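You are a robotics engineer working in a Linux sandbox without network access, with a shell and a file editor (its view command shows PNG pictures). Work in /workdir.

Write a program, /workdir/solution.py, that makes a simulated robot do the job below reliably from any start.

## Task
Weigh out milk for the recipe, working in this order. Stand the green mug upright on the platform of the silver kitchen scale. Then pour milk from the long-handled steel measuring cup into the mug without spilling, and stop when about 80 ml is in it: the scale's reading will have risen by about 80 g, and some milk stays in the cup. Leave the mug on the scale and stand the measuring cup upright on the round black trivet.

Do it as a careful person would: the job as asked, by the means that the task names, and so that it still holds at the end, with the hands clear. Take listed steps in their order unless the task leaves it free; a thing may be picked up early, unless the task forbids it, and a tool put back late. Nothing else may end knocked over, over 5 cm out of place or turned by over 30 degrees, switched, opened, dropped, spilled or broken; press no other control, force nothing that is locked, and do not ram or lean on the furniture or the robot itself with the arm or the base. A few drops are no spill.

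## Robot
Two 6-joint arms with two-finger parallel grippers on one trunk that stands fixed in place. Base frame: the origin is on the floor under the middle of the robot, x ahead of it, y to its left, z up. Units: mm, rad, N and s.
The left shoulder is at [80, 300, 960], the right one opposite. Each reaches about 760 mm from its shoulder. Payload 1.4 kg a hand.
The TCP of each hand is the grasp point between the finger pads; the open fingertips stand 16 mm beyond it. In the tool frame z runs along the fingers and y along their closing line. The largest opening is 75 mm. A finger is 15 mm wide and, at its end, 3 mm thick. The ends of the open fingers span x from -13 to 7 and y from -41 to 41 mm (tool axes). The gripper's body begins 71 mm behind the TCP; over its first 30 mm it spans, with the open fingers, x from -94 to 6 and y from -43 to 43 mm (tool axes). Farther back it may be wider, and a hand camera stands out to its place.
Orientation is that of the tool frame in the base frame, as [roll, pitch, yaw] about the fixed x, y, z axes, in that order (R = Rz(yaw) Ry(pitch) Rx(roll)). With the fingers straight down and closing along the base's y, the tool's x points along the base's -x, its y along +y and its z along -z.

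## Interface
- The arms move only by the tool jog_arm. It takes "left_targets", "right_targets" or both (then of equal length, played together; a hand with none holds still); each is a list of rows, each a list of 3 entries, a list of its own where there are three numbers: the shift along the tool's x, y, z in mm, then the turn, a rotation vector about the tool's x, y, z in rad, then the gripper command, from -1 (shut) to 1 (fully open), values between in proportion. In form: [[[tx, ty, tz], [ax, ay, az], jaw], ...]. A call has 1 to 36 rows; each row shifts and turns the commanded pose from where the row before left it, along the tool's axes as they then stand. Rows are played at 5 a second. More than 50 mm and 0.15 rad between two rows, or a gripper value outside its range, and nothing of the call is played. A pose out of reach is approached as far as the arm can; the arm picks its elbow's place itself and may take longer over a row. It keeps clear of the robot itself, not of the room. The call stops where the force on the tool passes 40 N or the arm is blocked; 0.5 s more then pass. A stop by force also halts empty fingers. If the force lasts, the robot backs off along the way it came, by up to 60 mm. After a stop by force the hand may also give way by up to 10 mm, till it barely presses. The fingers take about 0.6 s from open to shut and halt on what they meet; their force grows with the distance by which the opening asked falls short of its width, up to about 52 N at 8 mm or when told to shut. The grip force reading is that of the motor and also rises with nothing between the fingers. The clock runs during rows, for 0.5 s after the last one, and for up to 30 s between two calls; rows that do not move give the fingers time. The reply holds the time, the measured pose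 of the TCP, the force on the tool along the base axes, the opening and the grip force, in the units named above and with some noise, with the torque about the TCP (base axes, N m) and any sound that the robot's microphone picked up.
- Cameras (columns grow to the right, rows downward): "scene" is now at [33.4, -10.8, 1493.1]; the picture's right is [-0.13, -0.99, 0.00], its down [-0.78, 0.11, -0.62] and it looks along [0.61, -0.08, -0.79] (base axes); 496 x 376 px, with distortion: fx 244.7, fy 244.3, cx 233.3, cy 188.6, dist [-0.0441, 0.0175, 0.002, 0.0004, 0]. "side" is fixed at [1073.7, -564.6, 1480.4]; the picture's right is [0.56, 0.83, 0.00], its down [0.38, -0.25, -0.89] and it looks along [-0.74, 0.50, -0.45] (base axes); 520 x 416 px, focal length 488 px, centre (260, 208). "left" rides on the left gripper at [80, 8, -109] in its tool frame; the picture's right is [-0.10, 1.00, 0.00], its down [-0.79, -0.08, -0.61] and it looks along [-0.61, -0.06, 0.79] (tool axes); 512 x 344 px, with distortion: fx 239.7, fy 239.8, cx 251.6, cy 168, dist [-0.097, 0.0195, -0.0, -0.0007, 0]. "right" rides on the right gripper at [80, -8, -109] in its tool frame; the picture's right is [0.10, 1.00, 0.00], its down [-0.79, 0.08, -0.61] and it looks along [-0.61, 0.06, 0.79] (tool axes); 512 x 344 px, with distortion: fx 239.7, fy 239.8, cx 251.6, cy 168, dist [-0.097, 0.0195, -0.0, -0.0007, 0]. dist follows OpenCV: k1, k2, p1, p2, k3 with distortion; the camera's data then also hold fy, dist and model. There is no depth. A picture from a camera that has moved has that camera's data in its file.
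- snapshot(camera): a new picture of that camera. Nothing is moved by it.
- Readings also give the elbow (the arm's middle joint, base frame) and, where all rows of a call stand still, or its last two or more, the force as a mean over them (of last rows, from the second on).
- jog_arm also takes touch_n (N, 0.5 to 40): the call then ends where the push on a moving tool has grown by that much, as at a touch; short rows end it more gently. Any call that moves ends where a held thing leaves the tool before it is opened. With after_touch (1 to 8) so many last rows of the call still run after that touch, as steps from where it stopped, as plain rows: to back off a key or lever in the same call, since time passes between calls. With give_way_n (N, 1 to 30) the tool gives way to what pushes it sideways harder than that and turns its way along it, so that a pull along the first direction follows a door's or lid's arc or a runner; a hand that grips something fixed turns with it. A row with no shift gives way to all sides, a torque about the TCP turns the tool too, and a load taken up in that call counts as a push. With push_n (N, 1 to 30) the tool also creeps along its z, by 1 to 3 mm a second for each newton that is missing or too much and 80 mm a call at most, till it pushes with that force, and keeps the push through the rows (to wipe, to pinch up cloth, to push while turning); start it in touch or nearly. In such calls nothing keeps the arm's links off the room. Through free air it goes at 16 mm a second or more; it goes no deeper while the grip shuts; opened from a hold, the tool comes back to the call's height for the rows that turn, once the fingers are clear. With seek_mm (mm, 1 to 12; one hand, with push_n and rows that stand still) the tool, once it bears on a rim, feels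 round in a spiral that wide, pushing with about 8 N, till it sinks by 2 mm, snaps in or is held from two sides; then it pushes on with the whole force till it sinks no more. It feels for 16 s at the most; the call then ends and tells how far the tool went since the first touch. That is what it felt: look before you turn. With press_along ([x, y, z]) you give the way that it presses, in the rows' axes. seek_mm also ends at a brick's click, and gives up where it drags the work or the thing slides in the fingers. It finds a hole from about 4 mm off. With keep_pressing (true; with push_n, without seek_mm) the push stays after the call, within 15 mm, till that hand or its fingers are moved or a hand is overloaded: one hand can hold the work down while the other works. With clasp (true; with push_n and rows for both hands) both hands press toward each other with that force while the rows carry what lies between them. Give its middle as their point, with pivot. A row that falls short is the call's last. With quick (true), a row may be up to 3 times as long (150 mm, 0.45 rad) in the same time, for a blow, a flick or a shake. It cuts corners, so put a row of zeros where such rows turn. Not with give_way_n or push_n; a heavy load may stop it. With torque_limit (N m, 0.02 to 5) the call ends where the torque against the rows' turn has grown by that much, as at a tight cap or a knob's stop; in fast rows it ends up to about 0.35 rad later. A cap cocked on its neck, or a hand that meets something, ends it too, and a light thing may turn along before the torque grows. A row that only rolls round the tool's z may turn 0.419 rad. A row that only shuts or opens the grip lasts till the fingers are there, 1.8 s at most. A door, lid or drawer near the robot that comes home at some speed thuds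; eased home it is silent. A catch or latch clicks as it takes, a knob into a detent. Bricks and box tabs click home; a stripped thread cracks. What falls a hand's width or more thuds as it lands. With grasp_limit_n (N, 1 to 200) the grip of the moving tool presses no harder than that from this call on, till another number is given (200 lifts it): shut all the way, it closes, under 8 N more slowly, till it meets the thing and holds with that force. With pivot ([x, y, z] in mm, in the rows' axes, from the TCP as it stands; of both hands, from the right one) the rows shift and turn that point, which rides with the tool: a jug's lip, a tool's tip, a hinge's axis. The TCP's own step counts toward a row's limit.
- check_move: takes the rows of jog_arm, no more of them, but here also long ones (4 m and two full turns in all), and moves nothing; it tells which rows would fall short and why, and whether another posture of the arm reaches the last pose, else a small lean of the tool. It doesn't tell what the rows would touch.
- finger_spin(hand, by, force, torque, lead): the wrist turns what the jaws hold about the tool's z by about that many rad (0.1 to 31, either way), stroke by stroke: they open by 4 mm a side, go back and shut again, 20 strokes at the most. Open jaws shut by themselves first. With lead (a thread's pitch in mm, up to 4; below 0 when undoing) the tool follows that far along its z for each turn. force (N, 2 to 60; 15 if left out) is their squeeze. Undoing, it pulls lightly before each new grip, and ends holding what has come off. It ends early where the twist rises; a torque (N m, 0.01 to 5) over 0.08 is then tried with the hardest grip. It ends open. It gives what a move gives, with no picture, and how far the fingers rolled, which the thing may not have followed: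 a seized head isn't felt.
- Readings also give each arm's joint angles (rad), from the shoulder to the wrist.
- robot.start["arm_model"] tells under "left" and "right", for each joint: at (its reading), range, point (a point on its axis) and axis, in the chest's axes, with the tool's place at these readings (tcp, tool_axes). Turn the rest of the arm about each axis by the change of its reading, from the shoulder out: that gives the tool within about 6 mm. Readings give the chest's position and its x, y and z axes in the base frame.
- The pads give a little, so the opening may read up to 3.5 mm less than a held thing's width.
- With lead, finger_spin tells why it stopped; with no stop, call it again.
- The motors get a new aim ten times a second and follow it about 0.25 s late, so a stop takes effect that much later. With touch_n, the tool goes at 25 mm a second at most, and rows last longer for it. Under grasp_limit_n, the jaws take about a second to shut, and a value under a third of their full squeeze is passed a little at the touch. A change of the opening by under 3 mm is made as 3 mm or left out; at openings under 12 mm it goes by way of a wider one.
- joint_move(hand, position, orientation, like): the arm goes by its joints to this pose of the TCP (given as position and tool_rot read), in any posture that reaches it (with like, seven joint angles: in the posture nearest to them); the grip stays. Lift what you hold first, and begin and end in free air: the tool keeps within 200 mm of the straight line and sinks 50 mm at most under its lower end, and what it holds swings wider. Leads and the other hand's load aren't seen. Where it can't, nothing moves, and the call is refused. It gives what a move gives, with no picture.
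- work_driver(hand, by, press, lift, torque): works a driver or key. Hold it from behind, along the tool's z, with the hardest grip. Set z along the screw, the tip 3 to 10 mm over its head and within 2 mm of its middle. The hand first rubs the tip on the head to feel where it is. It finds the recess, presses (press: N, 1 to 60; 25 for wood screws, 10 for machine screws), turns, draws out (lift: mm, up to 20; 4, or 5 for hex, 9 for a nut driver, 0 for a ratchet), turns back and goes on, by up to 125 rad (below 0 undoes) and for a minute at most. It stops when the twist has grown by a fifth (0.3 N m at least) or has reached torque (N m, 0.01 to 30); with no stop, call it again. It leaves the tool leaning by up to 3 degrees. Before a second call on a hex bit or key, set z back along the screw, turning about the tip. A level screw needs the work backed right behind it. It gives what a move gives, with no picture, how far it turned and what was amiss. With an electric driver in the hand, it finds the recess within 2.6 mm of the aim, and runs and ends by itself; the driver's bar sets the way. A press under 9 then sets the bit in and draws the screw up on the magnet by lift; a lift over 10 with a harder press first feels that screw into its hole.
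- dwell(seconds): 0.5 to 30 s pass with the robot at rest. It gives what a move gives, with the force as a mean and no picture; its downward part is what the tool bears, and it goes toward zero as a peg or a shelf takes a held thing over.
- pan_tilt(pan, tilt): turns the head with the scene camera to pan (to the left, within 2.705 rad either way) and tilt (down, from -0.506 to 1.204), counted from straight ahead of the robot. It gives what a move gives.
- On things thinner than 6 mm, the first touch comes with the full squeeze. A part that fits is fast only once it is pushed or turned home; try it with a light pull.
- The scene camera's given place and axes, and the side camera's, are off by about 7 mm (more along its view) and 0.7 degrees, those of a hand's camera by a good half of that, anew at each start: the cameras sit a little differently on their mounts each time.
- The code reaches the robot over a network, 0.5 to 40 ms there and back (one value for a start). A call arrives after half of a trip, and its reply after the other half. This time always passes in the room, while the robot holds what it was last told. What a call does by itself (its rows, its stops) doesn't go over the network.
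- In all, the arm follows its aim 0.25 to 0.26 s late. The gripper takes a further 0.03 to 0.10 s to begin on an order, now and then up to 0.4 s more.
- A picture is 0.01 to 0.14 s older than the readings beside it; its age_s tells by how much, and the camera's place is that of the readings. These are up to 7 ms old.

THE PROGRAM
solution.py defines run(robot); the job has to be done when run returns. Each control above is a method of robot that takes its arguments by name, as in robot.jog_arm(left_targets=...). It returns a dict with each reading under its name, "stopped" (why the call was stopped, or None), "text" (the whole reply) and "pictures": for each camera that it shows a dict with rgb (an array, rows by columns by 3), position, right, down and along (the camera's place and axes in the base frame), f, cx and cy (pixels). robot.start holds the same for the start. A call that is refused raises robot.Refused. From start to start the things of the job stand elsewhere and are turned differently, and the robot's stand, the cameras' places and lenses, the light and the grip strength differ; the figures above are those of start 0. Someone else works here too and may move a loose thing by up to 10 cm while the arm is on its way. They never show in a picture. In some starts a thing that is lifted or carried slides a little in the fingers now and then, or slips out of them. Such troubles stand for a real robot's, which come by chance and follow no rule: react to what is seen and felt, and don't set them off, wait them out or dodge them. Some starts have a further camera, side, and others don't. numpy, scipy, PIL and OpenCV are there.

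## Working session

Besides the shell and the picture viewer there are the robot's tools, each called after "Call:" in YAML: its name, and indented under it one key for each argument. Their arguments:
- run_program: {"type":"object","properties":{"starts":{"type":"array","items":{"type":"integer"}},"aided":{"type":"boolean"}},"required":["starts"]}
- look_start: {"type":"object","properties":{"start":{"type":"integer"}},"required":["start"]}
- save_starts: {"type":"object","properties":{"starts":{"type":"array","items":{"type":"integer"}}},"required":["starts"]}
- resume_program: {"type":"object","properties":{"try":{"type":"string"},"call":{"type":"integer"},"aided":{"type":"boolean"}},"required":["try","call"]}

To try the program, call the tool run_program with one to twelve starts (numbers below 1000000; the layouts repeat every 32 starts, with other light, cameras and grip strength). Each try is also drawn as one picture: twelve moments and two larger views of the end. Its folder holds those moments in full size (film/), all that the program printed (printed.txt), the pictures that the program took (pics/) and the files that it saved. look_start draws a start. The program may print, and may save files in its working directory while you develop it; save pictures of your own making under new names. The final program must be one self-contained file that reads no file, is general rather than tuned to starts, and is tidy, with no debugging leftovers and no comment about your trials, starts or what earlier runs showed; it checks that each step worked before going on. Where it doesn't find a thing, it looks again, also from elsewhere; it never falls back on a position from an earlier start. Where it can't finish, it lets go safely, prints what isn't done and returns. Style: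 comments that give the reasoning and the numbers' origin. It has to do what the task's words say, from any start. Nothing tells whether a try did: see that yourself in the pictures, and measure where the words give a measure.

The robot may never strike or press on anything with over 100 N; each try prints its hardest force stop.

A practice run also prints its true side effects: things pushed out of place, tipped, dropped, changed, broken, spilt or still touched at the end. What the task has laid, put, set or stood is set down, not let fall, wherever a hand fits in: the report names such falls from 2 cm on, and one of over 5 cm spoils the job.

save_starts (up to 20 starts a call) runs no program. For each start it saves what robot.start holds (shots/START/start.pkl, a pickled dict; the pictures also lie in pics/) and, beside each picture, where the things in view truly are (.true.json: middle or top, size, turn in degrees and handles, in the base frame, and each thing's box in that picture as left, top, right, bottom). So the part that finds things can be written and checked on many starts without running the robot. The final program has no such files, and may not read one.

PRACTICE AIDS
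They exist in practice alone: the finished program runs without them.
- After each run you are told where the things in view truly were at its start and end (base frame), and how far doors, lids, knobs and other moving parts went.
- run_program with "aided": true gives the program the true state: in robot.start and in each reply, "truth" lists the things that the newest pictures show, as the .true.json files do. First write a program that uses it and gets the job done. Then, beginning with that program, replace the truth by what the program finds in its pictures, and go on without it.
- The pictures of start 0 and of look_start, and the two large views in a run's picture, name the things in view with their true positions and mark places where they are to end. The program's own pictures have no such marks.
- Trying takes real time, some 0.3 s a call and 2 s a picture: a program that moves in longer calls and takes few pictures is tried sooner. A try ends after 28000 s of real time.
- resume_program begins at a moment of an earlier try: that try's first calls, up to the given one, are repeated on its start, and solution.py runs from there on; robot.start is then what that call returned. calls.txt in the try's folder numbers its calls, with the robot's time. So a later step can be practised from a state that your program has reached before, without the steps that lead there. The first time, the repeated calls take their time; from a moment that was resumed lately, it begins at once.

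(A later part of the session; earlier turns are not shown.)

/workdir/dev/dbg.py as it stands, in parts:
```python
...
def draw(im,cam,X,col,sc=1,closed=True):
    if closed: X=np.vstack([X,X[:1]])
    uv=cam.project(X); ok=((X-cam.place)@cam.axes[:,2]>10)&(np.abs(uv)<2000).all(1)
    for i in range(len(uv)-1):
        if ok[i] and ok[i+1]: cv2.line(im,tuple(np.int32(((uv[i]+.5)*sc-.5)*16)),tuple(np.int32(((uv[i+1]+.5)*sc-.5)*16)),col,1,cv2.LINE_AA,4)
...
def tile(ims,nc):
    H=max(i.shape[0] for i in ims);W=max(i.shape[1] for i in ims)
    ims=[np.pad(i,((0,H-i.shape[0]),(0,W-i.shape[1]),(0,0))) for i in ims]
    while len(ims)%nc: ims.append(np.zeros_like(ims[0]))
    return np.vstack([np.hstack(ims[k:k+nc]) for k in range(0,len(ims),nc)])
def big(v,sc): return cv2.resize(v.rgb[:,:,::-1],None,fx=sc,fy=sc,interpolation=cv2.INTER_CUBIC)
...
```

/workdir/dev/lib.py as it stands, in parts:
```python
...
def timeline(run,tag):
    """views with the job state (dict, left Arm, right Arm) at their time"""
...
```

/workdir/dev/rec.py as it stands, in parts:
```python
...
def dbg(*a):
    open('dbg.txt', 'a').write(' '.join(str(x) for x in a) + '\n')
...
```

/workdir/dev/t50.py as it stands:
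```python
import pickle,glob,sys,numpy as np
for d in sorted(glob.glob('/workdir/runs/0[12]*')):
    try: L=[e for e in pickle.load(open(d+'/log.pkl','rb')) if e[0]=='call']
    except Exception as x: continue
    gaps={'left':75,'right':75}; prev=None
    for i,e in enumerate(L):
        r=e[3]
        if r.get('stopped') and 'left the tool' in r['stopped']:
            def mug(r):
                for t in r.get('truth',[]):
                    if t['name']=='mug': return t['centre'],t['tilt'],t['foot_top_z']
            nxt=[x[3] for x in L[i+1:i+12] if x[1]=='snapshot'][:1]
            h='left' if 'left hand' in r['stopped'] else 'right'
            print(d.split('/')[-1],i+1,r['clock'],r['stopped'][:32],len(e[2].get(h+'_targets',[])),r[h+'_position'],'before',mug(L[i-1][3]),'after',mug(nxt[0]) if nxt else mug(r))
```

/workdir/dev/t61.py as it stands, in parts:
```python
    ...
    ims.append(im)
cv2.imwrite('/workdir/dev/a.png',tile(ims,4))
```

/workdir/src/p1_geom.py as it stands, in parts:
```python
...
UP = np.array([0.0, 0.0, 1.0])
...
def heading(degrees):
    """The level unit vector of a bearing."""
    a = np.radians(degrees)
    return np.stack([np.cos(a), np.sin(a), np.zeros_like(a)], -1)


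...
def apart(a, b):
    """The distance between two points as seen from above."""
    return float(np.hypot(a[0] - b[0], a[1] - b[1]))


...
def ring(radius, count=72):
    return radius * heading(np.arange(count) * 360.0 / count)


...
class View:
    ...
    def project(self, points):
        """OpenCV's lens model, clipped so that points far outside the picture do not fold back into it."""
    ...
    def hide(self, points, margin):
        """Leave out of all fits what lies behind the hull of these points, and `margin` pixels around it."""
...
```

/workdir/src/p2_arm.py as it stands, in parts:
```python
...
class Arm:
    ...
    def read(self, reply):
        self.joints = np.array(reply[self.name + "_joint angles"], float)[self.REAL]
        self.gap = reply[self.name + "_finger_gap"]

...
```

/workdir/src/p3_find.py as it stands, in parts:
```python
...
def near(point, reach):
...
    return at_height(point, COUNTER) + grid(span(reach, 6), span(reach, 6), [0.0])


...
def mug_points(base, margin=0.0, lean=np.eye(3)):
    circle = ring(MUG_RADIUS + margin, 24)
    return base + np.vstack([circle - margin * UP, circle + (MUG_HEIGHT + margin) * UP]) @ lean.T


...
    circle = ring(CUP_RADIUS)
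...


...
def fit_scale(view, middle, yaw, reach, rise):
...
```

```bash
        rows, (place, axes, _) = [], self.chain(self.told)
        for joints, jaw in steps:
            ahead, ahead_axes, _ = self.chain(joints)
            rows.append([(axes.T @ (ahead - place)).tolist(), turn_of(axes.T @ ahead_axes).tolist(), jaw])
            place, axes = ahead, ahead_axes
        self.told, self.jaw = steps[-1]
        stop = self.order(self.robot.jog_arm, **{self.name + "_targets": rows})
        if stop and "blocked" in stop:
            # Loaded and far out, the arm hangs so far below its command that it counts as blocked, and the stop
            # would let it sink again. If it is within a row of where its load explains, the command is restored.
            borne = self.chain(self.told - self.bend(self.told))[0]
            dbg("sag", self.chain(self.joints)[0] - borne)
            if np.linalg.norm(self.chain(self.joints)[0] - borne) < 35:
                self.sagging = True
                return self.hop(self.told)
        return stop

    def send(self, commands, gap=None):
        """Play these joint commands, a row each, while the opening changes evenly to `gap`."""
        now = 37.5 * (self.jaw + 1)  # the gripper command runs from -1 to 1 over 75 mm
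        gaps = np.linspace(now, now if gap is None else gap, len(commands) + 1)[1:]
        steps, strides, last = [], [], self.told
        for joints, opening in zip(commands, gaps):
            joints = np.clip(joints + self.bend(joints), *(self.limits + [0.005, -0.005]).T)
            step = self.chain(joints)[2] @ (joints - last)
            strides.append(stride(step[:3], step[3:] / self.LEVER))
            parts = 1 + int(strides[-1] / 42)  # safely under a row's limits
            jaw = -1.0 if opening < 12 else float(opening / 37.5 - 1)  # the fingers make no fine steps under 12 mm
            steps += [(between, jaw) for between in np.linspace(last, joints, parts + 1)[1:]]
            last = joints
        # A hop halts after its step, so only short steps are gentle enough to be made that way.
        if self.sagging and gap is None and max(strides) < 11:
            stops = (self.hop(joints) for joints, _ in steps)
        else:
            stops = (self.jog(steps[first:first + 36]) for first in range(0, len(steps), 36))
        for stop in filter(None, stops):
            self.give_in()
            raise Trouble("the %s arm was stopped: %s" % (self.name, stop))

    # Moves

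    def follow(self, path, gap=None):
        """Along these joint readings; each joint that really moves (by 0.004 rad) is led by its friction."""
        commands, mark = [], self.joints.copy()
        for joints in path:
            moving = np.abs(joints - mark) > 0.004
            self.lead = np.where(moving, self.FRICTION * np.sign(joints - mark), self.lead)
            mark = np.where(moving, joints, mark)
            commands.append(joints + self.lead)
        self.goal = path[-1]
        self.send(commands, gap)

    def line(self, place, axes=None, pace=20.0, pivot=np.zeros(3), least=1, gap=None):
        """To a pose, with the tool's point `pivot` on a straight line; `pace` is the longest step in mm a row."""
        start, start_axes = self.pose(self.goal)
        axes = start_axes if axes is None else axes
        twist = turn_of(axes @ start_axes.T)
        a, b = start + start_axes @ pivot, place + axes @ pivot
        path = [self.goal]
        for part in eased(stride(place - start, twist) / pace, least):
            now = turn(twist * part) @ start_axes
            path.append(self.reach(a + (b - a) * part - now @ pivot, now, path[-1]))
        self.follow(path[1:], gap)

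    def shift(self, vector, pace=20.0):
        self.line(self.pose(self.goal)[0] + vector, pace=pace)

    def swing(self, place, axes, gap=None):
        """To a pose through free air, all joints in step, at about two thirds of a row's limits."""
        change = self.reach(place, axes, self.seed(place)) - self.goal
        speeds = [self.chain(self.goal + change * part)[2] @ change for part in np.linspace(0, 1, 7)]
        rows = max(max(np.linalg.norm(v[:3]) / 32, np.linalg.norm(v[3:]) / self.LEVER / 0.11) for v in speeds)
        self.follow([self.goal + change * part for part in eased(rows)], gap)

    def rise(self, height):
        """Up by the shoulder joint alone, which works also at the edge of the reach."""
        if height > 0:
            change = np.eye(6)[1] * height / self.chain(self.goal)[2][2, 1]
            self.follow([self.goal + change * part for part in eased(height / 12)])

    def settle(self, within=2.0):
        """Nudge the joints that friction holds short of their goal.

        Each nudge is 60 % of what is missing, since a joint jumps as it breaks loose. The lead stays under
        0.03 rad, so that the hand presses only a few newtons on anything in its way.
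        """
        for _ in range(5):
            miss = self.goal - self.joints
            off = self.chain(self.joints)[2] @ miss
            if np.linalg.norm(off[:3]) < within and np.linalg.norm(off[3:]) < 1.5 * within:
                break
            way = np.where(np.abs(miss) > 0.0015, np.sign(miss), 0.0)
            further = way * np.maximum(way * self.lead + 0.6 * np.abs(miss), 0.5 * self.FRICTION)
            self.lead = np.clip(np.where(way == 0, self.lead, further), -0.03, 0.03)
            self.send([self.goal + self.lead])

    def set_down(self, place, axes):
        """Lower the held thing till something bears it.

        Friction drowns the force reading. But once the command stops allowing for the load, a thing that still
        hangs pulls the tool below its goal, while one that stands keeps it above.
        """
        self.line(place + 2 * UP, axes, pace=5)
        dbg("low", self.pose()[0] - place)
        self.load, self.sagging = NO_LOAD, False
        for depth in range(5, 45, 6):
            self.line(place - depth * UP, axes, pace=4)
            dbg("down", depth, self.pose()[0] - place)
            if self.lag() > 3:
                self.line(self.pose()[0])  # no push is left to jolt the thing as the fingers open
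                return
        raise Trouble("nothing bears what the %s hand sets down" % self.name)

    def grip(self, gap):
        """Move the fingers alone, in a second: they need 0.6 s and may begin 0.4 s late."""
        self.send([self.goal + self.lead] * 5, gap)

    def shut_gently(self):
        """Shut under a force limit, which slows the fingers down, and only then lift the limit."""
        self.jaw, still = -1.0, {self.name + "_targets": [[[0, 0, 0], [0, 0, 0], -1]] * 4}
        for limit in (42, 200):
            self.order(self.robot.jog_arm, grasp_limit_n=limit, **still)

    # The hand's camera

    def learn(self, twist=np.zeros(3), shift=None):
        """Take in that the tool truly lies turned and shifted by so much from where it was thought to be.

        The miss is shared out over the joints by how doubtful each is, so that it carries over to other postures.
        """
        jacobian = np.c_[self.chain(self.joints + self.error[:6])[2], np.eye(6, 3)]
        miss = np.r_[np.zeros(3) if shift is None else shift, self.LEVER * twist]
        if shift is None:
            jacobian, miss = jacobian[3:], miss[3:]
        gain = self.DOUBT[:, None] * jacobian.T
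        self.error += gain @ np.linalg.solve(jacobian @ gain + 0.05 * np.eye(len(miss)), miss)

    def seat_camera(self):
        """How the camera sits on its mount, from the open fingers in its picture. The best fit so far counts."""
        if self.gap > 30 and self.seat_quality < 0.9:
            place, axes, _ = self.chain(self.joints)
            found, _, quality = fit_fingers(View(self.picture), place, axes, self.gap)
            dbg("seat", self.name[0], axes.T @ (place - found), "%.2f" % quality)
            if quality > self.seat_quality:
                self.seat, self.seat_quality = axes.T @ (place - found), quality

    def view(self):
        """The last picture, with the camera in its true pose and the gripper hidden."""
        view = View(self.picture)
        (read, read_axes, _), (place, axes) = self.chain(self.joints), self.pose()
        view.swing(axes @ read_axes.T, read)
        view.place += place - read + axes @ self.seat
        for part in gripper_parts(self.gap):
            view.hide(place + part @ axes.T, 8)
        return view

    def glance(self):
        """A new picture."""
        self.picture = self.robot.snapshot(camera=self.name)["pictures"][self.name]
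        self.seat_camera()
        return self.view()

    def look(self, avoid=()):
        """A new picture, whose straight edges (but not those of the hulls in `avoid`) set the arm's turn right."""
        view = self.glance()
        for points in avoid:
            view.hide(points, 10)
        twist, doubt = square_up(view)
        dbg(" sq", self.name[0], np.degrees(twist), "%.2f" % np.degrees(doubt))
        if doubt < 0.01:  # about half a degree
            self.learn(twist=twist)
        return self.view()
EOF
cat > src/p3_find.py <<'EOF'


# ---------------------------------------------------------------------------------------------------- The things

# Sizes as measured on the things.
COUNTER = 900.0
MUG_RADIUS, MUG_HEIGHT = 39.0, 95.0
CUP_RADIUS, CUP_HEIGHT, CUP_FOOT, CUP_TAPER = 38.5, 51.0, 36.0, 0.02
TRIVET_RADIUS, TRIVET_TOP = 90.0, 918.0
SCALE_HALF, SCALE_TOP = np.array([110.0, 85.0]), 918.0
# On the scale's top, from its middle: the display and the tare button at its front, the platform behind them.
DISPLAY, DISPLAY_HALF = np.array([-86.0, 0.0, 0.0]), np.array([12.0, 30.0])
BUTTON, BUTTON_RADIUS = np.array([-86.0, -55.0, 1.0]), 9.0
PLATFORM, PLATFORM_HALF = np.array([18.0, 0.0, 0.0]), np.array([70.0, 73.0])

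BEARINGS = np.arange(-180.0, 180.0, 5)
# Where things are sought: all of the counter that the arms reach, in steps of about two of the head camera's pixels.
WORKTOP = grid(np.arange(300.0, 790.0, 6), np.arange(-650.0, 560.0, 6), [COUNTER])


def near(point, reach):
    """The places on the counter about a point."""
    return at_height(point, COUNTER) + grid(span(reach, 6), span(reach, 6), [0.0])


def mean_over(view, image, places, spots):
    """For each place, the image's mean over these spots about it; unseen spots count as the image's median."""
    at = view.project(places[:, None] + spots)
    seen = sample(view.free, at)
    return np.mean(sample(np.float32(image), at) * seen + np.median(image) * (1 - seen), -1)


def peaks(places, scores, count, spacing=50.0):
    """The best few places that lie well apart."""
    found = []
    while len(found) < count and np.isfinite(scores.max()):
        found.append(places[scores.argmax()])
        scores = np.where(np.linalg.norm(places - found[-1], axis=1) < spacing, -np.inf, scores)
    return found


def mug_points(base, margin=0.0, lean=np.eye(3)):
    circle = ring(MUG_RADIUS + margin, 24)
    return base + np.vstack([circle - margin * UP, circle + (MUG_HEIGHT + margin) * UP]) @ lean.T


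def mug_middle(base, lean):
    return base + MUG_HEIGHT / 2 * lean[:, 2]


def lying(middle, mouth):
    """Base and lean of a mug that lies with its mouth toward this bearing."""
    return middle - MUG_HEIGHT / 2 * heading(mouth), turn(np.pi / 2 * heading(mouth + 90))


def lies(lean):
    return abs(lean[2, 2]) < 0.4  # within 24 degrees of level


def upright(lean):
    return lean[2, 2] > 0.99  # within 8 degrees


def fit_mug(view, base, reach, rise, lean=np.eye(3), loose=False):
    """Place, lean and quality of the mug, by the edges of its green wall and white mouth.

    The lean stays as given unless `loose`. Which edges show depends on the place, hence a second, narrow pass.
    """
    green, light = greenness(view) / 5, shade(view)
    for _ in range(2):
        eye, up = (view.place - base) @ lean, lean @ UP
        edge = np.degrees(np.arccos(min(0.95, MUG_RADIUS / np.hypot(*eye[:2]))))
        front, back, sides = (heading(bearing(eye) + angles) @ lean.T for angles in (
            np.linspace(-0.8, 0.8, 20) * edge, np.linspace(100, 260, 20), np.repeat([-edge, edge], 16)))
        levels = np.tile(np.linspace(10, MUG_HEIGHT - 6, 16), 2)[:, None] * up
        # Lip and foot are rounded, so the green ends a millimetre or two inside the wall.
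        outlines = [Outline(green, MUG_RADIUS * sides + levels, sides, up),
                    Outline(green, (MUG_RADIUS - 1) * front + MUG_HEIGHT * up, up, np.cross(up, front)),
                    Outline(green, (MUG_RADIUS - 2) * front, -up, np.cross(up, front))]
        if eye[2] > MUG_HEIGHT + 15:
            # The far lip shows. It is brighter than the background, unless the mug lies and shades its own mouth.
            outlines.append(Outline(light, (MUG_RADIUS - 1) * back + MUG_HEIGHT * up, back, np.cross(up, back),
                                    either=lies(lean)))
        base, more, quality = fit_outlines(view, outlines, base, reach, rise, step=max(2.0, max(reach, rise) / 10),
                                           hinges=lean.T[:2] if loose else ())
        lean, reach, rise = more @ lean, min(reach, 4), min(rise, 4)
    return base, lean, quality


def fit_resting_mug(view, base, lean, reach):
    """The mug as it was thought to rest or, where that fits poorly, with one side up on the scale.

    The scale's 18 mm under one side of the mug's foot make it lean by about 0.3 rad and lift its middle by 9 mm.
    """
    rise = min(reach, 24)
    fit = fit_mug(view, base, reach, rise, lean, loose=not upright(lean))
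    if upright(lean) and quality_of(fit) < 0.66:
        middle = base + (MUG_HEIGHT / 2 + 9) * UP
        other = max((fit_mug(view, middle - MUG_HEIGHT / 2 * lean[:, 2], reach, rise, lean, loose=True)
                     for lean in turn(ring(0.3, 8))), key=quality_of)
        if other[1][2, 2] < 0.98 and quality_of(other) > quality_of(fit) + 0.1:
            return other
    return fit


def fit_lying_mug(view, about):
    poses = (lying(at_height(about, COUNTER + MUG_RADIUS), mouth) for mouth in range(0, 360, 20))
    return max((fit_mug(view, base, 36, 0, lean, loose=True) for base, lean in poses), key=quality_of)


def find_mug(view):
    """A green wall of the mug's size, with nothing green beside it, in its mouth or before its foot."""
    green = np.clip(greenness(view) / 20, 0, 1)
    toward = unit((view.place - WORKTOP) * [1, 1, 0])
    frames = np.stack([toward, np.cross(UP, toward), np.broadcast_to(UP, toward.shape)], 1)
    levels = np.array([20.0, 50.0, 80.0])[:, None, None] * UP
    wall = (MUG_RADIUS * heading(span(50, 25)) + levels).reshape(-1, 3)
    around = np.vstack([(ring(54, 4)[1::2] + levels).reshape(-1, 3), ring(20, 4) + MUG_HEIGHT * UP, [[56, 0, 0]]])
    scores = mean_over(view, green, WORKTOP, wall @ frames) - mean_over(view, green, WORKTOP, around @ frames)
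    return max((fit_mug(view, place, 10, 0) for place in peaks(WORKTOP, scores, 2)), key=quality_of)


def mug_handle(view, base):
    """For each of BEARINGS, how much green outside the mug's wall a handle that points there would cover.

    Where it would cover none it counts against that bearing, so a handle hidden behind the mug is found too.
    """
    green = np.clip(greenness(view) / 15, 0, 1) - 0.35
    body = np.zeros(green.shape, np.float32)
    cv2.fillConvexPoly(body, cv2.convexHull(np.int32(view.project(mug_points(base, 2.0)).round())), 1.0)
    # The handle is half an ellipse on the wall, 34 mm out and 60 mm high, about a point 52 mm up.
    arc = np.radians(span(75, 10))[:, None]
    loops = base + heading(BEARINGS)[:, None] * (38 + 34 * np.cos(arc)) + (52 + 30 * np.sin(arc)) * UP
    return sample(green * (1 - body) * view.free, view.project(loops)).sum(1)


def fit_cup(view, base, reach, rise):
    """The measuring cup from above, by its bright rim."""
    circle = ring(CUP_RADIUS)
    return fit_outlines(view, [Outline(shade(view), circle + CUP_HEIGHT * UP, circle)], base, reach, rise)


def fit_held_cup(view, base, lean, reach):
    """The measuring cup from below, where it is dark against the room: by its two sides and its base's far half."""
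    dark, up, eye = -shade(view), lean @ UP, (view.place - base) @ lean
    edge = np.degrees(np.arccos(min(0.95, CUP_FOOT / np.hypot(*eye[:2]))))
    circle, sides = (heading(bearing(eye) + angles) @ lean.T for angles in (
        np.linspace(edge + 5, 355 - edge, 32), np.repeat([-edge, edge], 14)))
    levels = np.tile(np.linspace(5, 42, 14), 2)[:, None]
    outlines = [Outline(dark, (CUP_FOOT - 0.7) * circle, circle - up, np.cross(up, circle)),
                Outline(dark, (CUP_FOOT + CUP_TAPER * levels) * sides + levels * up, sides, up)]
    return fit_outlines(view, outlines, base, reach, reach, step=min(3.0, reach / 4), blurs=(2.0, 1.4, 1.0))


def cup_handle(view, base):
    """Bearing and quality of the cup's handle: the spoke that stands out most from both its sides.

    The handle is a flat strip at the rim's height that ends 126 mm from the cup's middle. Being steel, it may be
    brighter or darker than what lies under it.
    """
    yaws = np.arange(-180.0, 180.0, 1.5)
    spokes = base + CUP_HEIGHT * UP + heading(yaws)[:, None] * np.arange(48.0, 122.0, 4)[:, None]
    left, middle, right = (sample(shade(view), view.project(spokes + side * heading(yaws + 90)[:, None]))
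                           for side in (14, 0, -14))
    ridge = np.maximum(np.minimum(middle - left, middle - right), np.minimum(left - middle, right - middle))
    scores = np.tanh(ridge / 2).mean(1)
    return yaws[scores.argmax()], scores.max()


def find_cup(view, places):
    """Place, handle's bearing and quality of a bright disc of the cup's size that has both a rim and a handle."""
    light, top = np.log(view.grey + 30), CUP_HEIGHT * UP
    inside = np.vstack([ring(10, 3), ring(24, 9)]) + top
    scores = mean_over(view, light, places, inside) - mean_over(view, light, places, ring(50, 16) + top)
    fits = []
    for place in peaks(places, scores, 6):
        base, _, rim = fit_cup(view, place, 9, 0)
        handle, ridge = cup_handle(view, base)
        fits.append((base, handle, rim * ridge))
    return max(fits, key=quality_of)


def fit_trivet(view, base, reach, rise):
    """The trivet by its dark outline: its upper edge on the far side, its lower edge on the near side."""
    circle = ring(TRIVET_RADIUS)
    levels = np.where(circle @ (base - view.place) > 0, 17.0, 4.0)[:, None] * UP
    return fit_outlines(view, [Outline(-shade(view), circle + levels, circle)], base, reach, rise, blurs=(2.0, 1.2))


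def find_trivet(view, places, rise=0):
    """A disc that is dark in all four quarters and has lighter surroundings on most sides, unlike the hob."""
    light, top = np.log(view.grey + 10), (TRIVET_TOP - COUNTER) * UP
    inside = np.max([mean_over(view, light, places, part + top) for part in ring(70, 20).reshape(4, 5, 3)], 0)
    around = np.array([mean_over(view, light, places, part) for part in ring(108, 24).reshape(6, 4, 3)])
    scores = np.sort(around, 0)[1:4].mean(0) - inside
    fits = [fit_trivet(view, place, 15 + rise, rise) for place in peaks(places, scores, 4, TRIVET_RADIUS)]
    return max(fits, key=quality_of)


def fit_scale(view, middle, yaw, reach, rise):
    """Middle of the top, bearing and quality of the scale, by its edge, its display's frame and its dark button.

    The top mirrors the room, so it may be brighter or darker than the counter and the display.
    """
    axes, light, circle = turn(UP * np.radians(yaw)).T, shade(view) * 1.5, ring(BUTTON_RADIUS, 24)
    (edge, out), (frame, beside) = rounded_box(SCALE_HALF, 16), rounded_box(DISPLAY_HALF, 2, 6.0)
    outlines = [Outline(light, edge @ axes, out @ axes, either=True),
                Outline(light, (DISPLAY + frame) @ axes, beside @ axes, either=True),
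                Outline(-light, (BUTTON + circle) @ axes, circle @ axes)]
    middle, more, quality = fit_outlines(view, outlines, middle, reach, rise, blurs=(2.0, 1.5, 1.0), hinges=[UP])
    return middle, yaw + bearing(more[:, 0]), quality


def display_tint(view, middles, yaw=0.0):
    """How much greener the display's ends, which have no digits, are than the steel beside them."""
    green, axes = np.clip(greenness(view), -20, 20), turn(UP * np.radians(yaw)).T
    inside = grid([-7.0, 0.0, 7.0], [-25.0, -21.0, 21.0, 25.0], [0.0])
    beside = np.vstack([grid([22.0, 40.0], span(60, 20), [0.0]), grid([-6.0, 6.0], [-74.0, 45.0, 65.0], [0.0])])
    return (mean_over(view, green, middles, (DISPLAY + inside) @ axes)
            - mean_over(view, green, middles, (DISPLAY + beside) @ axes))


def find_scale(view):
    """A smooth patch of the scale's size in the speckled counter, with a greenish display toward the robot."""
    light = np.log(view.grey + 10)
    grain = np.abs(cv2.GaussianBlur(light, (0, 0), 0.7) - cv2.medianBlur(light, 5))
    grain = np.log(cv2.GaussianBlur(grain, (0, 0), 1.5) + 0.003)
    places = WORKTOP + (SCALE_TOP - COUNTER) * UP
    inside = grid(np.linspace(-55, 90, 5), span(64, 32), [0.0])
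    around = np.array([mean_over(view, grain, places, side)
                       for side in np.array_split(rounded_box(SCALE_HALF + 8, 16, 30.0)[0], 4)])
    scores = np.sort(around, 0)[:2].mean(0) - mean_over(view, grain, places, inside)
    scores += np.clip(display_tint(view, places), 0, 10) / 20
    middle, yaw, quality = fit_scale(view, places[scores.argmax()], 0.0, 15, 0)
    return middle, yaw, quality * np.clip(display_tint(view, middle[None], yaw)[0] / 5, 0, 1)
EOF
cat > src/p3b_read.py <<'EOF'


# ---------------------------------------------------------------------------------------------------- The display

# The display's type, traced as pen strokes in cells of 22 by 36 dots of 0.52 mm, with a pen 3.5 dots wide.
CELL, DOT, PEN = (22, 36), 0.52, 3.5
GLYPHS = {
    "0": [[(11, 25), (6, 23), (4.5, 13.5), (6, 4), (11, 2), (16, 4), (17.5, 13.5), (16, 23), (11, 25)]],
    "1": [[(4, 21), (11, 25), (12, 25), (12, 2)], [(4, 2), (19, 2)]],
    "2": [[(4, 20), (6, 24), (11, 25), (16, 24), (17, 19), (14, 14), (7, 8), (4, 2), (18, 2)]],
    "3": [[(4, 21), (7, 24), (11, 25), (16, 23), (17, 19), (14, 15), (10, 14), (15, 13), (18, 8), (16, 3), (11, 2),
           (6, 3), (4, 6)]],
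    "4": [[(15, 2), (15, 25), (13, 25), (3, 8), (20, 8)]],
    "5": [[(17, 25), (6, 25), (5, 14), (11, 16), (16, 14), (18, 9), (16, 4), (11, 2), (6, 3), (4, 6)]],
    "6": [[(17, 22), (12, 25), (7, 23), (4, 14), (6, 5), (11, 2), (16, 4), (18, 9), (16, 14), (11, 16), (5, 12)]],
    "7": [[(4, 25), (18, 25), (12, 14), (9, 2)]],
    "8": [[(11, 14), (6, 16), (5, 21), (8, 25), (14, 25), (17, 21), (16, 16), (11, 14), (5, 11), (4, 6), (8, 2),
           (14, 2), (18, 6), (17, 11), (11, 14)]],
    "9": [[(5, 5), (10, 2), (15, 4), (18, 13), (16, 22), (11, 25), (6, 23), (4, 18), (6, 13), (11, 11), (17, 15)]],
    "g": [[(18, 19), (18, -2), (16, -6), (11, -7), (6, -5)],
          [(17, 15), (11, 19), (6, 17), (4, 11), (6, 4), (11, 2), (17, 6)]],
}
DROP = 6  # the cell of the "g" lies this many dots lower, to take in its tail


def glyph(sign, blur):
    """The sign's picture, drawn four times too large for smooth edges and blurred as the camera would."""
    fine = np.zeros((4 * CELL[1], 4 * CELL[0]), np.uint8)
    for stroke in GLYPHS[sign]:
        points = np.array(stroke) * [1, -1] + [0, 31 - DROP * (sign == "g")]
        cv2.polylines(fine, [np.int32(4 * 16 * points)], False, 255, int(4 * PEN), cv2.LINE_AA, shift=4)
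    coarse = cv2.resize(np.float32(fine), CELL, interpolation=cv2.INTER_AREA)
    return cv2.filter2D(coarse, -1, blur, borderType=cv2.BORDER_CONSTANT)


def read_display(view, middle, yaw):
    """How well each number from 0 to 999 matches the display, as the mean correlation of its three digits.

    With the mug's 300 g on the scale the text is always three digits, half a cell of space and a "g".
    """
    # The display and some millimetres around it, as seen from straight above; the power undoes part of the gamma.
    down, right = np.meshgrid(span(42, 1), span(72, 1), indexing="ij")
    spots = DISPLAY - DOT * np.dstack([down, right, 0 * down])
    pixels = view.project(middle + spots @ turn(UP * np.radians(yaw)).T)
    ink = -cv2.remap((view.grey / 255) ** 1.5, np.float32(pixels), None, cv2.INTER_CUBIC)
    # The lens blurs by about 0.8 pixels, which the slant of the view draws out in one direction.
    around = pixels[30:55, 60:85] - pixels[42, 72]
    blur = np.exp(-0.5 * np.sum(around ** 2, -1) / 0.8 ** 2)
    match = {sign: cv2.matchTemplate(ink, glyph(sign, blur / blur.sum()), cv2.TM_CCOEFF_NORMED) for sign in GLYPHS}
    # Each digit may lie a dot off its cell. The text is where three digits and the unit match best together.
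    digits = np.array([cv2.dilate(match[str(digit)], np.ones((3, 3))) for digit in range(10)])
    best, unit_at = digits.max(0), 7 * CELL[0] // 2
    text = match["g"][DROP:, unit_at:] + sum(best[:-DROP, k * CELL[0]:k * CELL[0] - unit_at] for k in range(3))
    row, column = np.unravel_index(text.argmax(), text.shape)
    hundreds, tens, ones = (digits[:, row, column + k * CELL[0]] for k in range(3))
    return (hundreds[:, None, None] + tens[:, None] + ones).ravel() / 3
EOF
python3 - <<'EOF'
import pickle,json
s=pickle.load(open('/workdir/shots/0/start.pkl','rb')); print(s['arm_model']['left']['range'],s['arm_model']['left']['axis'])
EOF
```

```text
runs/021_start30/dbg.txt runs/022_start10/dbg.txt [[-2.58309, 3.01942], [-1.53589, 2.05949], [0.0, 0.0], [0.03491, 3.05433], [-1.53589, 1.53589], [0.03491, 3.10669], [-2.05949, 2.05949]] [[0.0, 0.0, -1.0], [-0.0055, 1.0, 0.0], [0.0, 0.0, 0.0], [-0.0055, 1.0, 0.0], [-0.0055, 1.0, 0.0], [1.0, 0.0055, -0.0011], [0.001, 0.0079, 1.0]]
```

```bash
cd /workdir && for r in 021_start30 022_start10; do echo == $r; grep -B6 -A3 "left hand): the held" runs/$r/dbg.txt | cut -c1-130 | head -14; done; python3 dev/t50.py 2>&1 | tail -20
```

```text
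== 021_start30
 sq l [-0.6 -0.3 -0.6] 0.13 236
mug l [-3.7  1.4  0.1] lean 0 0.87
 sq l [-0.1 -0.2 -0.4] 0.12 250
mug l [ 2.1  1.5 -0. ] lean 0 0.85
at mug [-0.7  1.2 -0.4]
gap 7.4
STOP 53 stopped in row 6 (left hand): the held thing left the tool; the commanded pose is now the measured one
TROUBLE the left arm was stopped: stopped in row 6 (left hand): the held thing left the tool; the commanded pose is now the measur
  scale [567.  155.5 918. ] 0.1 ['0.73', '0.73']
  trivet [439.  361.8 918. ] 0.74
  cup [659.9 323.9 900. ] -90.0 0.97
== 022_start10
 sq l [-0.2  0.2  0.3] 0.11 176
cup [-4.8 -0.6 -4.4] 0.86
 sq l [-0.1  0.  -0.1] 0.14 182
cup [-1.9 -0.8 -1.4] 0.69
at cup [-0.3 -1.2  3.3]
at cup [0.1 1.3 0.2]
STOP 121 stopped in row 8 (left hand): the held thing left the tool; the commanded pose is now the measured one
TROUBLE the left arm was stopped: stopped in row 8 (left hand): the held thing left the tool; the commanded pose is now the measur
  scale [627.4 -99.5 918. ] -0.2 ['0.27', '0.55']
  trivet [479.5 192.6 918. ] 0.81
  cup [721.   68.2 900. ] -88.5 0.79
010_start0 24 41.6 stopped in row 16 (right hand):  29 [519.5, -121.0, 1046.3] before None after None
013_start3 18 35.3 stopped in row 7 (right hand): t 7 [612.6, -276.0, 1037.1] before ([602.0, -228.0, 948.0], 1, [899.0, 996.0]) after ([613.0, -258.0, 948.0], 0, [900.0, 995.0])
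019_start2 16 28.7 stopped in row 7 (right hand): t 7 [558.9, -259.8, 1044.6] before ([535.0, -305.0, 948.0], 0, [900.0, 995.0]) after ([548.0, -291.0, 947.0], 0, [900.0, 995.0])
019_start5 18 31.8 stopped in row 10 (right hand):  22 [538.4, -251.5, 1034.0] before ([487.0, -275.0, 987.0], 1, [938.0, 1036.0]) after ([513.0, -260.0, 947.0], 0, [900.0, 995.0])
021_start30 53 89.1 stopped in row 6 (left hand): th 7 [527.2, -58.3, 1049.8] before ([549.0, -2.0, 948.0], 1, [900.0, 996.0]) after ([546.0, -46.0, 947.0], 0, [900.0, 995.0])
022_start10 121 252.9 stopped in row 8 (left hand): th 12 [682.1, -16.3, 992.5] before ([647.0, -110.0, 965.0], 0, [918.0, 1013.0]) after ([647.0, -110.0, 965.0], 0, [918.0, 1013.0])
022_start17 31 63.6 stopped in row 15 (right hand):  33 [496.5, -242.6, 1041.8] before ([419.0, -293.0, 989.0], 2, [940.0, 1038.0]) after ([481.0, -262.0, 947.0], 0, [900.0, 995.0])
027_start6 22 41.1 stopped in row 7 (right hand): t 7 [479.3, -335.2, 1034.2] before ([478.0, -282.0, 948.0], 1, [899.0, 997.0]) after ([477.0, -312.0, 947.0], 0, [900.0, 995.0])
028_start1 22 43.0 stopped in row 13 (right hand):  23 [526.2, -60.3, 1031.1] before ([483.0, -183.0, 987.0], 2, [938.0, 1037.0]) after ([552.0, -175.0, 931.0], 89, [869.0, 992.0])
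028_start21 20 34.9 stopped in row 7 (right hand): t 7 [504.8, -394.0, 1051.8] before ([507.0, -340.0, 948.0], 1, [900.0, 996.0]) after ([507.0, -358.0, 947.0], 0, [900.0, 995.0])
028_start21 46 76.6 stopped in row 14 (right hand):  36 [530.5, -307.0, 1053.9] before ([507.0, -358.0, 988.0], 1, [939.0, 1037.0]) after ([521.0, -317.0, 947.0], 0, [900.0, 995.0])
```

```bash
cd /workdir && grep -E "TROUBLE|STOP|SOUND|^lift|^shut|TODO|^poured|^  cup|^at cup" runs/022_start10/dbg.txt | cut -c1-150; cat runs/022_start10/printed.txt | tail -5; ls runs/022_start10; cat dev/t50.py
```

```text
  cup [714.4  68.6 900. ] -90.0 0.79
TODO ['stand the mug ', 'pour the milk', 'stand the meas'] 8
TROUBLE the mug is not where it was 14
  cup [717.5  68.8 900. ] -90.0 0.80
TODO ['stand the mug ', 'pour the milk', 'stand the meas'] 19
  cup [717.1  68.  900. ] -90.0 0.79
TODO ['pour the milk', 'stand the meas'] 48
at cup [-0.3 -0.3  3.2]
at cup [-0.  -0.5  4.4]
shut 3.6 [-1.7 -1.6  3.4]
STOP 70 stopped in row 28 (left hand): the arm was blocked; the commanded pose is now the measured one
lift 3.6 [  1.4  -1.1 -15.3]
STOP 75 stopped in row 10 (left hand): the arm was blocked; the commanded pose is now the measured one
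STOP 77 stopped in row 3 (left hand): the arm was blocked; the commanded pose is now the measured one
STOP 78 stopped in row 4 (left hand): the arm was blocked; the commanded pose is now the measured one
STOP 79 stopped in row 4 (left hand): the arm was blocked; the commanded pose is now the measured one
STOP 80 stopped in row 1 (left hand): the arm was blocked; the commanded pose is now the measured one
TROUBLE the left arm was stopped: stopped in row 1 (left hand): the arm was blocked; the commanded pose is now the measured one 80
STOP 81 stopped in row 6 (left hand): the arm was blocked; the commanded pose is now the measured one
STOP 83 stopped in row 5 (left hand): the arm was blocked; the commanded pose is now the measured one
  cup [717.5  63.1 900. ] -88.5 0.77
TODO ['pour the milk', 'stand the meas'] 96
at cup [-0.3 -1.2  3.3]
at cup [0.1 1.3 0.2]
STOP 121 stopped in row 8 (left hand): the held thing left the tool; the commanded pose is now the measured one
TROUBLE the left arm was stopped: stopped in row 8 (left hand): the held thing left the tool; the commanded pose is now the measured one 121
  cup [721.   68.2 900. ] -88.5 0.79
TODO ['pour the milk', 'stand the meas'] 130
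at cup [0.4 0.2 4.2]
at cup [0.4 1.  3.5]
shut 0.0 [-0.6 -1.2 30.4]
TROUBLE the left hand has no proper hold 153
  cup [722.8  62.7 900. ] -75.0 0.76
TODO ['pour the milk', 'stand the meas'] 162
at cup [-0.5 -0.6  3.9]
at cup [ 0.9  0.1 12. ]
shut 0.0 [-1.  -2.6 32. ]
TROUBLE the left hand has no proper hold 187
  cup [718.5  60.2 900. ] -72.0 0.81
TODO ['pour the milk', 'stand the meas'] 196
at cup [-0.4 -0.8  2.7]
at cup [ 1.7 -0.5 12.7]
shut 0.0 [-1.1 -3.9 31. ]
TROUBLE the left hand has no proper hold 222
  cup [720.8  62.8 900. ] -72.0 0.81
TODO ['pour the milk', 'stand the meas'] 231
at cup [ 0.7 -0.2  3.4]
at cup [ 2.   0.8 12.6]
shut 0.0 [-0.9 -4.9 28.7]
TROUBLE the left hand has no proper hold 258
  cup [726.   59.1 900. ] -66.0 0.81
TODO ['pour the milk', 'stand the meas'] 267
Starting over: the left hand has no proper hold.
Starting over: the left hand has no proper hold.
Starting over: the left hand has no proper hold.
Not done: pour the milk.
Not done: stand the measuring cup on the trivet.
calls.txt
dbg.txt
film
film.png
log.pkl
pics
printed.txt
solution.py
import pickle,glob,sys,numpy as np
for d in sorted(glob.glob('/workdir/runs/0[12]*')):
    try: L=[e for e in pickle.load(open(d+'/log.pkl','rb')) if e[0]=='call']
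    except Exception as x: continue
    gaps={'left':75,'right':75}; prev=None
    for i,e in enumerate(L):
        r=e[3]
        if r.get('stopped') and 'left the tool' in r['stopped']:
            def mug(r):
                for t in r.get('truth',[]):
                    if t['name']=='mug': return t['centre'],t['tilt'],t['foot_top_z']
            nxt=[x[3] for x in L[i+1:i+12] if x[1]=='snapshot'][:1]
            h='left' if 'left hand' in r['stopped'] else 'right'
            print(d.split('/')[-1],i+1,r['clock'],r['stopped'][:32],len(e[2].get(h+'_targets',[])),r[h+'_position'],'before',mug(L[i-1][3]),'after',mug(nxt[0]) if nxt else mug(r))
```

```bash
cd /workdir && cat runs/0[23]*/dbg.txt | grep TROUBLE | sed 's/ [0-9]*$//; s/row [0-9]*/row/' | cut -c1-110 | sort | uniq -c | sort -rn; ls -d runs/0[23]* | wc -l; grep -l "cup is not where\|trivet is not\|not see the scale" runs/0[23]*/dbg.txt
```

```text
     29 TROUBLE the mug is not where it was
      6 TROUBLE the right arm was stopped: stopped in row (right hand): the held thing left the tool; the commanded po
      6 TROUBLE the left hand has no proper hold
      5 TROUBLE cannot see the trivet, the measuring cup, the mug
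      2 TROUBLE the trivet is not where it was
      2 TROUBLE the mug is out of reach
      2 TROUBLE the left arm was stopped: stopped in row (left hand): the held thing left the tool; the commanded pose
      1 TROUBLE the right hand has no proper hold
      1 TROUBLE the measuring cup is not where it was
      1 TROUBLE the left arm was stopped: stopped in row (left hand): the arm was blocked; the commanded pose is now t
      1 TROUBLE the left arm cannot reach [ 650.   -8. 1049.]
      1 TROUBLE the left arm cannot reach [ 648.  -11. 1050.]
      1 TROUBLE the left arm cannot reach [ 646.   -8. 1050.]
      1 TROUBLE the left arm cannot reach [ 646.   -4. 1050.]
      1 TROUBLE the left arm cannot reach [ 645.   -8. 1050.]
      1 TROUBLE the left arm cannot reach [ 643.   -7. 1050.]
      1 TROUBLE cannot see the measuring cup, the mug
65
runs/021_start14/dbg.txt
runs/021_start3/dbg.txt
runs/037_start61/dbg.txt
```

```bash
cd /workdir && for r in 021_start14 021_start3 037_start61; do echo == $r; grep -E -B3 -A6 "cup is not where|trivet is not" runs/$r/dbg.txt | grep -v "^ sq" | cut -c1-120 | head -22; done
```

```text
== 021_start14
trivet [-4.2 33.   0. ] 0.44
trivet [87.4 72.1  0. ] 0.33
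TROUBLE the trivet is not where it was 158
low [-0.7 -0.3 13.4]
down 5 [-0.9 -1.8  8.9]
  scale [617.6 -54.  918. ] -0.7 ['0.40', '0.58']
  trivet [494.6 222.3 918. ] 0.82
  cup [710.5 108.7 900. ] -90.0 0.75
  mug [636.  -68.2 918. ] 0.79
== 021_start3
poured 81
trivet [-0.2  9.8  0. ] 0.38
TROUBLE the trivet is not where it was 127
low [ 2.   2.2 12.7]
down 5 [ 0.5 -1.5  7.7]
  scale [621.2 -54.8 918. ] -0.2 ['0.19', '0.60']
  trivet [526.1 171.  918. ] 0.78
  cup [710.2 105.6 900. ] -94.5 0.80
  mug [636.7 -70.9 918. ] 0.86
== 037_start61
cup [-2.  -2.5 -3.7] 0.82
cup [ 1.6 -0.3 -2.1] 0.53
TROUBLE the measuring cup is not where it was 48
  mug [584.8 -67.4 900. ] 0.81
  scale [567.1 -53.8 918. ] -2.0 ['0.17', '0.52']
  trivet near [426.5 247.3 900. ] 0.76
  cup [654.5 113.6 900. ] -90.0 0.83
TODO ['pour the milk', 'stand the meas'] 54
```

```bash
cd /workdir && python3 - <<'EOF'
import glob,re,numpy as np,collections
Q=collections.defaultdict(list)
for f in glob.glob('runs/02[5-8]*/dbg.txt')+glob.glob('runs/037*/dbg.txt'):
    if 'start51' in f or '028_start1/' in f: continue
    for l in open(f):
        l=l.rstrip()
        if l.startswith('  scale'): Q['S scale'].append(max(map(float,re.findall(r"'(-?[\d.]+)'",l))))
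        elif l.startswith(('  mug','  cup','  trivet near')): Q['S '+' '.join(re.findall('[a-z]+',l))].append(float(l.split()[-1]))
        elif l.startswith('  trivet'): Q['S trivet'].append(float(l.split()[-1]))
        elif l.startswith(('mug','cup','scale','watch','trivet','held','seat')): Q[l.split()[0]].append(float(l.split()[-1]))
        elif l.startswith('spot'): Q['spot'].append(float(re.search(r'\] (-?[\d.]+)',l).group(1)))
        elif l.startswith('read'): Q['read'].append(float(l.split()[2])); Q['readgap'].append(float(l.split()[3]))
for k,v in sorted(Q.items()): v=np.sort(v); print(k,len(v),v[:10],np.median(v))
EOF
```

```text
Traceback (most recent call last):
  File "<stdin>", line 7, in <module>
ValueError: max() iterable argument is empty
```

```bash
cd /workdir && cat > dev/qual.py <<'EOF'
import glob,re,numpy as np,collections,sys
Q=collections.defaultdict(list)
for f in sum((glob.glob('/workdir/runs/%s*/dbg.txt'%r) for r in sys.argv[1:]),[]):
    if '037_start51' in f or '028_start1/' in f: continue
    for l in open(f):
        l=l.rstrip()
        try:
            if l.startswith('  scale'): Q['S scale'].append(max(map(float,re.findall(r"'(-?[\d.]+)'",l))))
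            elif l.startswith(('  mug','  cup','  trivet near')): Q['S '+' '.join(re.findall('[a-z]+',l))].append(float(l.split()[-1]))
            elif l.startswith('  trivet'): Q['S trivet'].append(float(l.split()[-1]))
            elif l.startswith(('mug','cup','scale','watch','trivet','held','seat')): Q[l.split()[0]].append(float(l.split()[-1]))
            elif l.startswith('spot'): Q['spot'].append(float(re.search(r'\] (-?[\d.]+)',l).group(1)))
            elif l.startswith('read'): Q['read'].append(float(l.split()[2])); Q['readgap'].append(float(l.split()[3]))
        except ValueError: pass
for k,v in sorted(Q.items()): v=np.sort(v); print(k,len(v),v[:14],np.median(v))
EOF
python3 dev/qual.py 026 027 028 037
```

```text
S cup 110 [0.32 0.35 0.36 0.36 0.37 0.37 0.37 0.41 0.44 0.45 0.46 0.46 0.47 0.47] 0.83
S mug 110 [0.71 0.72 0.73 0.73 0.74 0.74 0.75 0.75 0.76 0.76 0.76 0.76 0.76 0.76] 0.82
S scale 61 [0.49 0.49 0.51 0.51 0.52 0.53 0.53 0.53 0.53 0.54 0.54 0.54 0.55 0.55] 0.61
S trivet 30 [0.74 0.76 0.76 0.77 0.77 0.77 0.77 0.77 0.78 0.78 0.78 0.78 0.78 0.78] 0.79
S trivet near 80 [0.55 0.56 0.57 0.57 0.58 0.58 0.58 0.59 0.6  0.6  0.6  0.61 0.61 0.61] 0.775
cup 93 [0.53 0.59 0.59 0.59 0.6  0.61 0.63 0.64 0.64 0.65 0.65 0.66 0.66 0.67] 0.84
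held 65 [0.54 0.63 0.68 0.71 0.71 0.73 0.74 0.74 0.78 0.78 0.78 0.79 0.8  0.8 ] 0.84
mug 121 [0.1  0.11 0.11 0.15 0.16 0.21 0.36 0.39 0.6  0.61 0.64 0.67 0.67 0.69] 0.85
read 552 [0.902 0.908 0.909 0.913 0.913 0.914 0.915 0.915 0.915 0.915 0.916 0.917
 0.917 0.92 ] 0.959
readgap 552 [0.005 0.007 0.007 0.008 0.008 0.011 0.011 0.012 0.012 0.012 0.013 0.014
 0.015 0.015] 0.059
scale 149 [0.61 0.61 0.61 0.61 0.62 0.62 0.62 0.62 0.63 0.63 0.63 0.63 0.64 0.64] 0.7
seat 57 [0.65 0.65 0.66 0.69 0.7  0.71 0.71 0.73 0.74 0.74 0.74 0.75 0.75 0.75] 0.94
spot 583 [0.41 0.41 0.43 0.46 0.46 0.48 0.49 0.49 0.5  0.5  0.51 0.52 0.52 0.52] 0.76
trivet 29 [0.63 0.64 0.65 0.65 0.66 0.66 0.67 0.67 0.67 0.67 0.67 0.68 0.68 0.68] 0.68
watch 162 [0.57 0.59 0.59 0.61 0.61 0.63 0.63 0.63 0.63 0.64 0.64 0.65 0.65 0.65] 0.8
```

```bash
cd /workdir && cat > dev/t64.py <<'EOF'
exec(open('/workdir/dev/lib.py').read())
import os,sys
from multiprocessing import Pool
def one(run):
    rng=np.random.default_rng(1); out=[]
    try: vs=timeline(run,'scene')
    except Exception as e: return out
    for v in vs[1:]:
        j=v.job
        if j.get('scale') is None: continue
        v.free[:]=1; m=find_mug(v); v.hide(mug_points(m[0]),2)
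        out.append(('scale true',fit_scale(v,j['scale'],j['scale_yaw'],21,0)[2],run))
        for k in range(4):
            off=rng.uniform(35,100)*heading(90.0*k+rng.choice([0,0,20,45]))
            f=fit_scale(v,j['scale']+off,j['scale_yaw'],21,0)
            if apart(f[0],j['scale'])>12: out.append(('scale false',f[2],run))
    v=vs[-1]; j=v.job
    if j['cup'][2]>905:
        b,h,q=find_cup(v,near(j['cup'],36)); rim=fit_cup(v,b,3,0)[2]; out+= [('cup true',q,run),('cup rim',rim,run),('cup ridge',q/rim,run)]
        for k in range(4):
            b,h,q=find_cup(v,near(j['cup']+100*heading(90.0*k+10),36)); out.append(('cup false',q,run))
    return out
runs=[os.path.basename(d) for r in ('027','028','037') for d in glob.glob('/workdir/runs/%s*'%r)]
R=sum(Pool(4).map(one,runs),[])
for k in sorted({r[0] for r in R}):
    v=sorted((round(r[1],2),r[2]) for r in R if r[0]==k); 
    if 'false' in k: v=v[::-1]
    print(k,len(v),[a for a,b in v[:16]],v[0][1],v[1][1],v[len(v)//2][0])
EOF
nproc; time python3 dev/t64.py; grep -H "^spot" runs/02[678]*/dbg.txt runs/037*/dbg.txt | awk -F'] ' '{split($2,a," "); if (a[1]<0.53) print $1, a[1]}' | cut -d/ -f2 | uniq -c
```

```text
2
cup false 116 [np.float64(0.85), np.float64(0.82), np.float64(0.67), np.float64(0.63), np.float64(0.61), np.float64(0.59), np.float64(0.57), np.float64(0.55), np.float64(0.53), np.float64(0.5), np.float64(0.45), np.float64(0.41), np.float64(0.33), np.float64(0.33), np.float64(0.29), np.float64(0.28)] 028_start20 037_start44 0.17
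cup ridge 29 [np.float64(0.65), np.float64(0.68), np.float64(0.69), np.float64(0.71), np.float64(0.71), np.float64(0.72), np.float64(0.73), np.float64(0.73), np.float64(0.73), np.float64(0.74), np.float64(0.75), np.float64(0.75), np.float64(0.75), np.float64(0.76), np.float64(0.76), np.float64(0.78)] 027_start15 028_start2 0.76
cup rim 29 [np.float64(0.59), np.float64(0.6), np.float64(0.6), np.float64(0.61), np.float64(0.62), np.float64(0.63), np.float64(0.63), np.float64(0.64), np.float64(0.66), np.float64(0.66), np.float64(0.69), np.float64(0.7), np.float64(0.71), np.float64(0.71), np.float64(0.72), np.float64(0.73)] 028_start29 028_start10 0.72
cup true 29 [np.float64(0.41), np.float64(0.44), np.float64(0.45), np.float64(0.46), np.float64(0.46), np.float64(0.47), np.float64(0.47), np.float64(0.49), np.float64(0.5), np.float64(0.5), np.float64(0.52), np.float64(0.53), np.float64(0.53), np.float64(0.53), np.float64(0.55), np.float64(0.56)] 027_start15 037_start42 0.55
scale false 431 [np.float64(0.43), np.float64(0.42), np.float64(0.42), np.float64(0.41), np.float64(0.41), np.float64(0.41), np.float64(0.41), np.float64(0.41), np.float64(0.41), np.float64(0.41), np.float64(0.41), np.float64(0.41), np.float64(0.41), np.float64(0.4), np.float64(0.4), np.float64(0.4)] 037_start51 037_start51 0.2
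scale true 112 [np.float64(0.49), np.float64(0.49), np.float64(0.5), np.float64(0.5), np.float64(0.51), np.float64(0.51), np.float64(0.51), np.float64(0.51), np.float64(0.51), np.float64(0.51), np.float64(0.51), np.float64(0.51), np.float64(0.52), np.float64(0.53), np.float64(0.53), np.float64(0.53)] 028_start5 028_start5 0.62
      1 027_start21
      2 027_start25
      1 027_start28
      1 027_start6
      1 028_start10
      2 028_start21
      1 028_start29
      1 028_start31
      1 037_start35
      1 037_start38
      2 037_start61
      1 037_start74
real	1m15.857s
user	1m53.521s
sys	0m11.134s
```

```bash
cd /workdir && cat > dev/t65.py <<'EOF'
exec(open('/workdir/dev/lib.py').read())
ims=[]
for run in ('028_start20','037_start44','027_start15','028_start5'):
    v=timeline(run,'scene')[-1]; j=v.job; im=big(v,2)
    for k in range(5):
        b,h,q=find_cup(v,near(j['cup']+(k<4)*100*heading(90.0*k+10),36))
        draw(im,v,b+51*UP+ring(38.5),(0,0,255) if k<4 else (0,255,0),2); draw(im,v,b+51*UP+np.outer([40,126],heading(h)),(0,0,255) if k<4 else (0,255,0),2)
        p=np.int32(v.project(b)*2); cv2.putText(im,'%.2f'%q,tuple(p),0,0.5,(0,255,255))
    ims.append(im[130:530,150:750])
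cv2.imwrite('/workdir/dev/a.png',tile(ims,2))
EOF
python3 dev/t65.py
```

```text
(no output)
```

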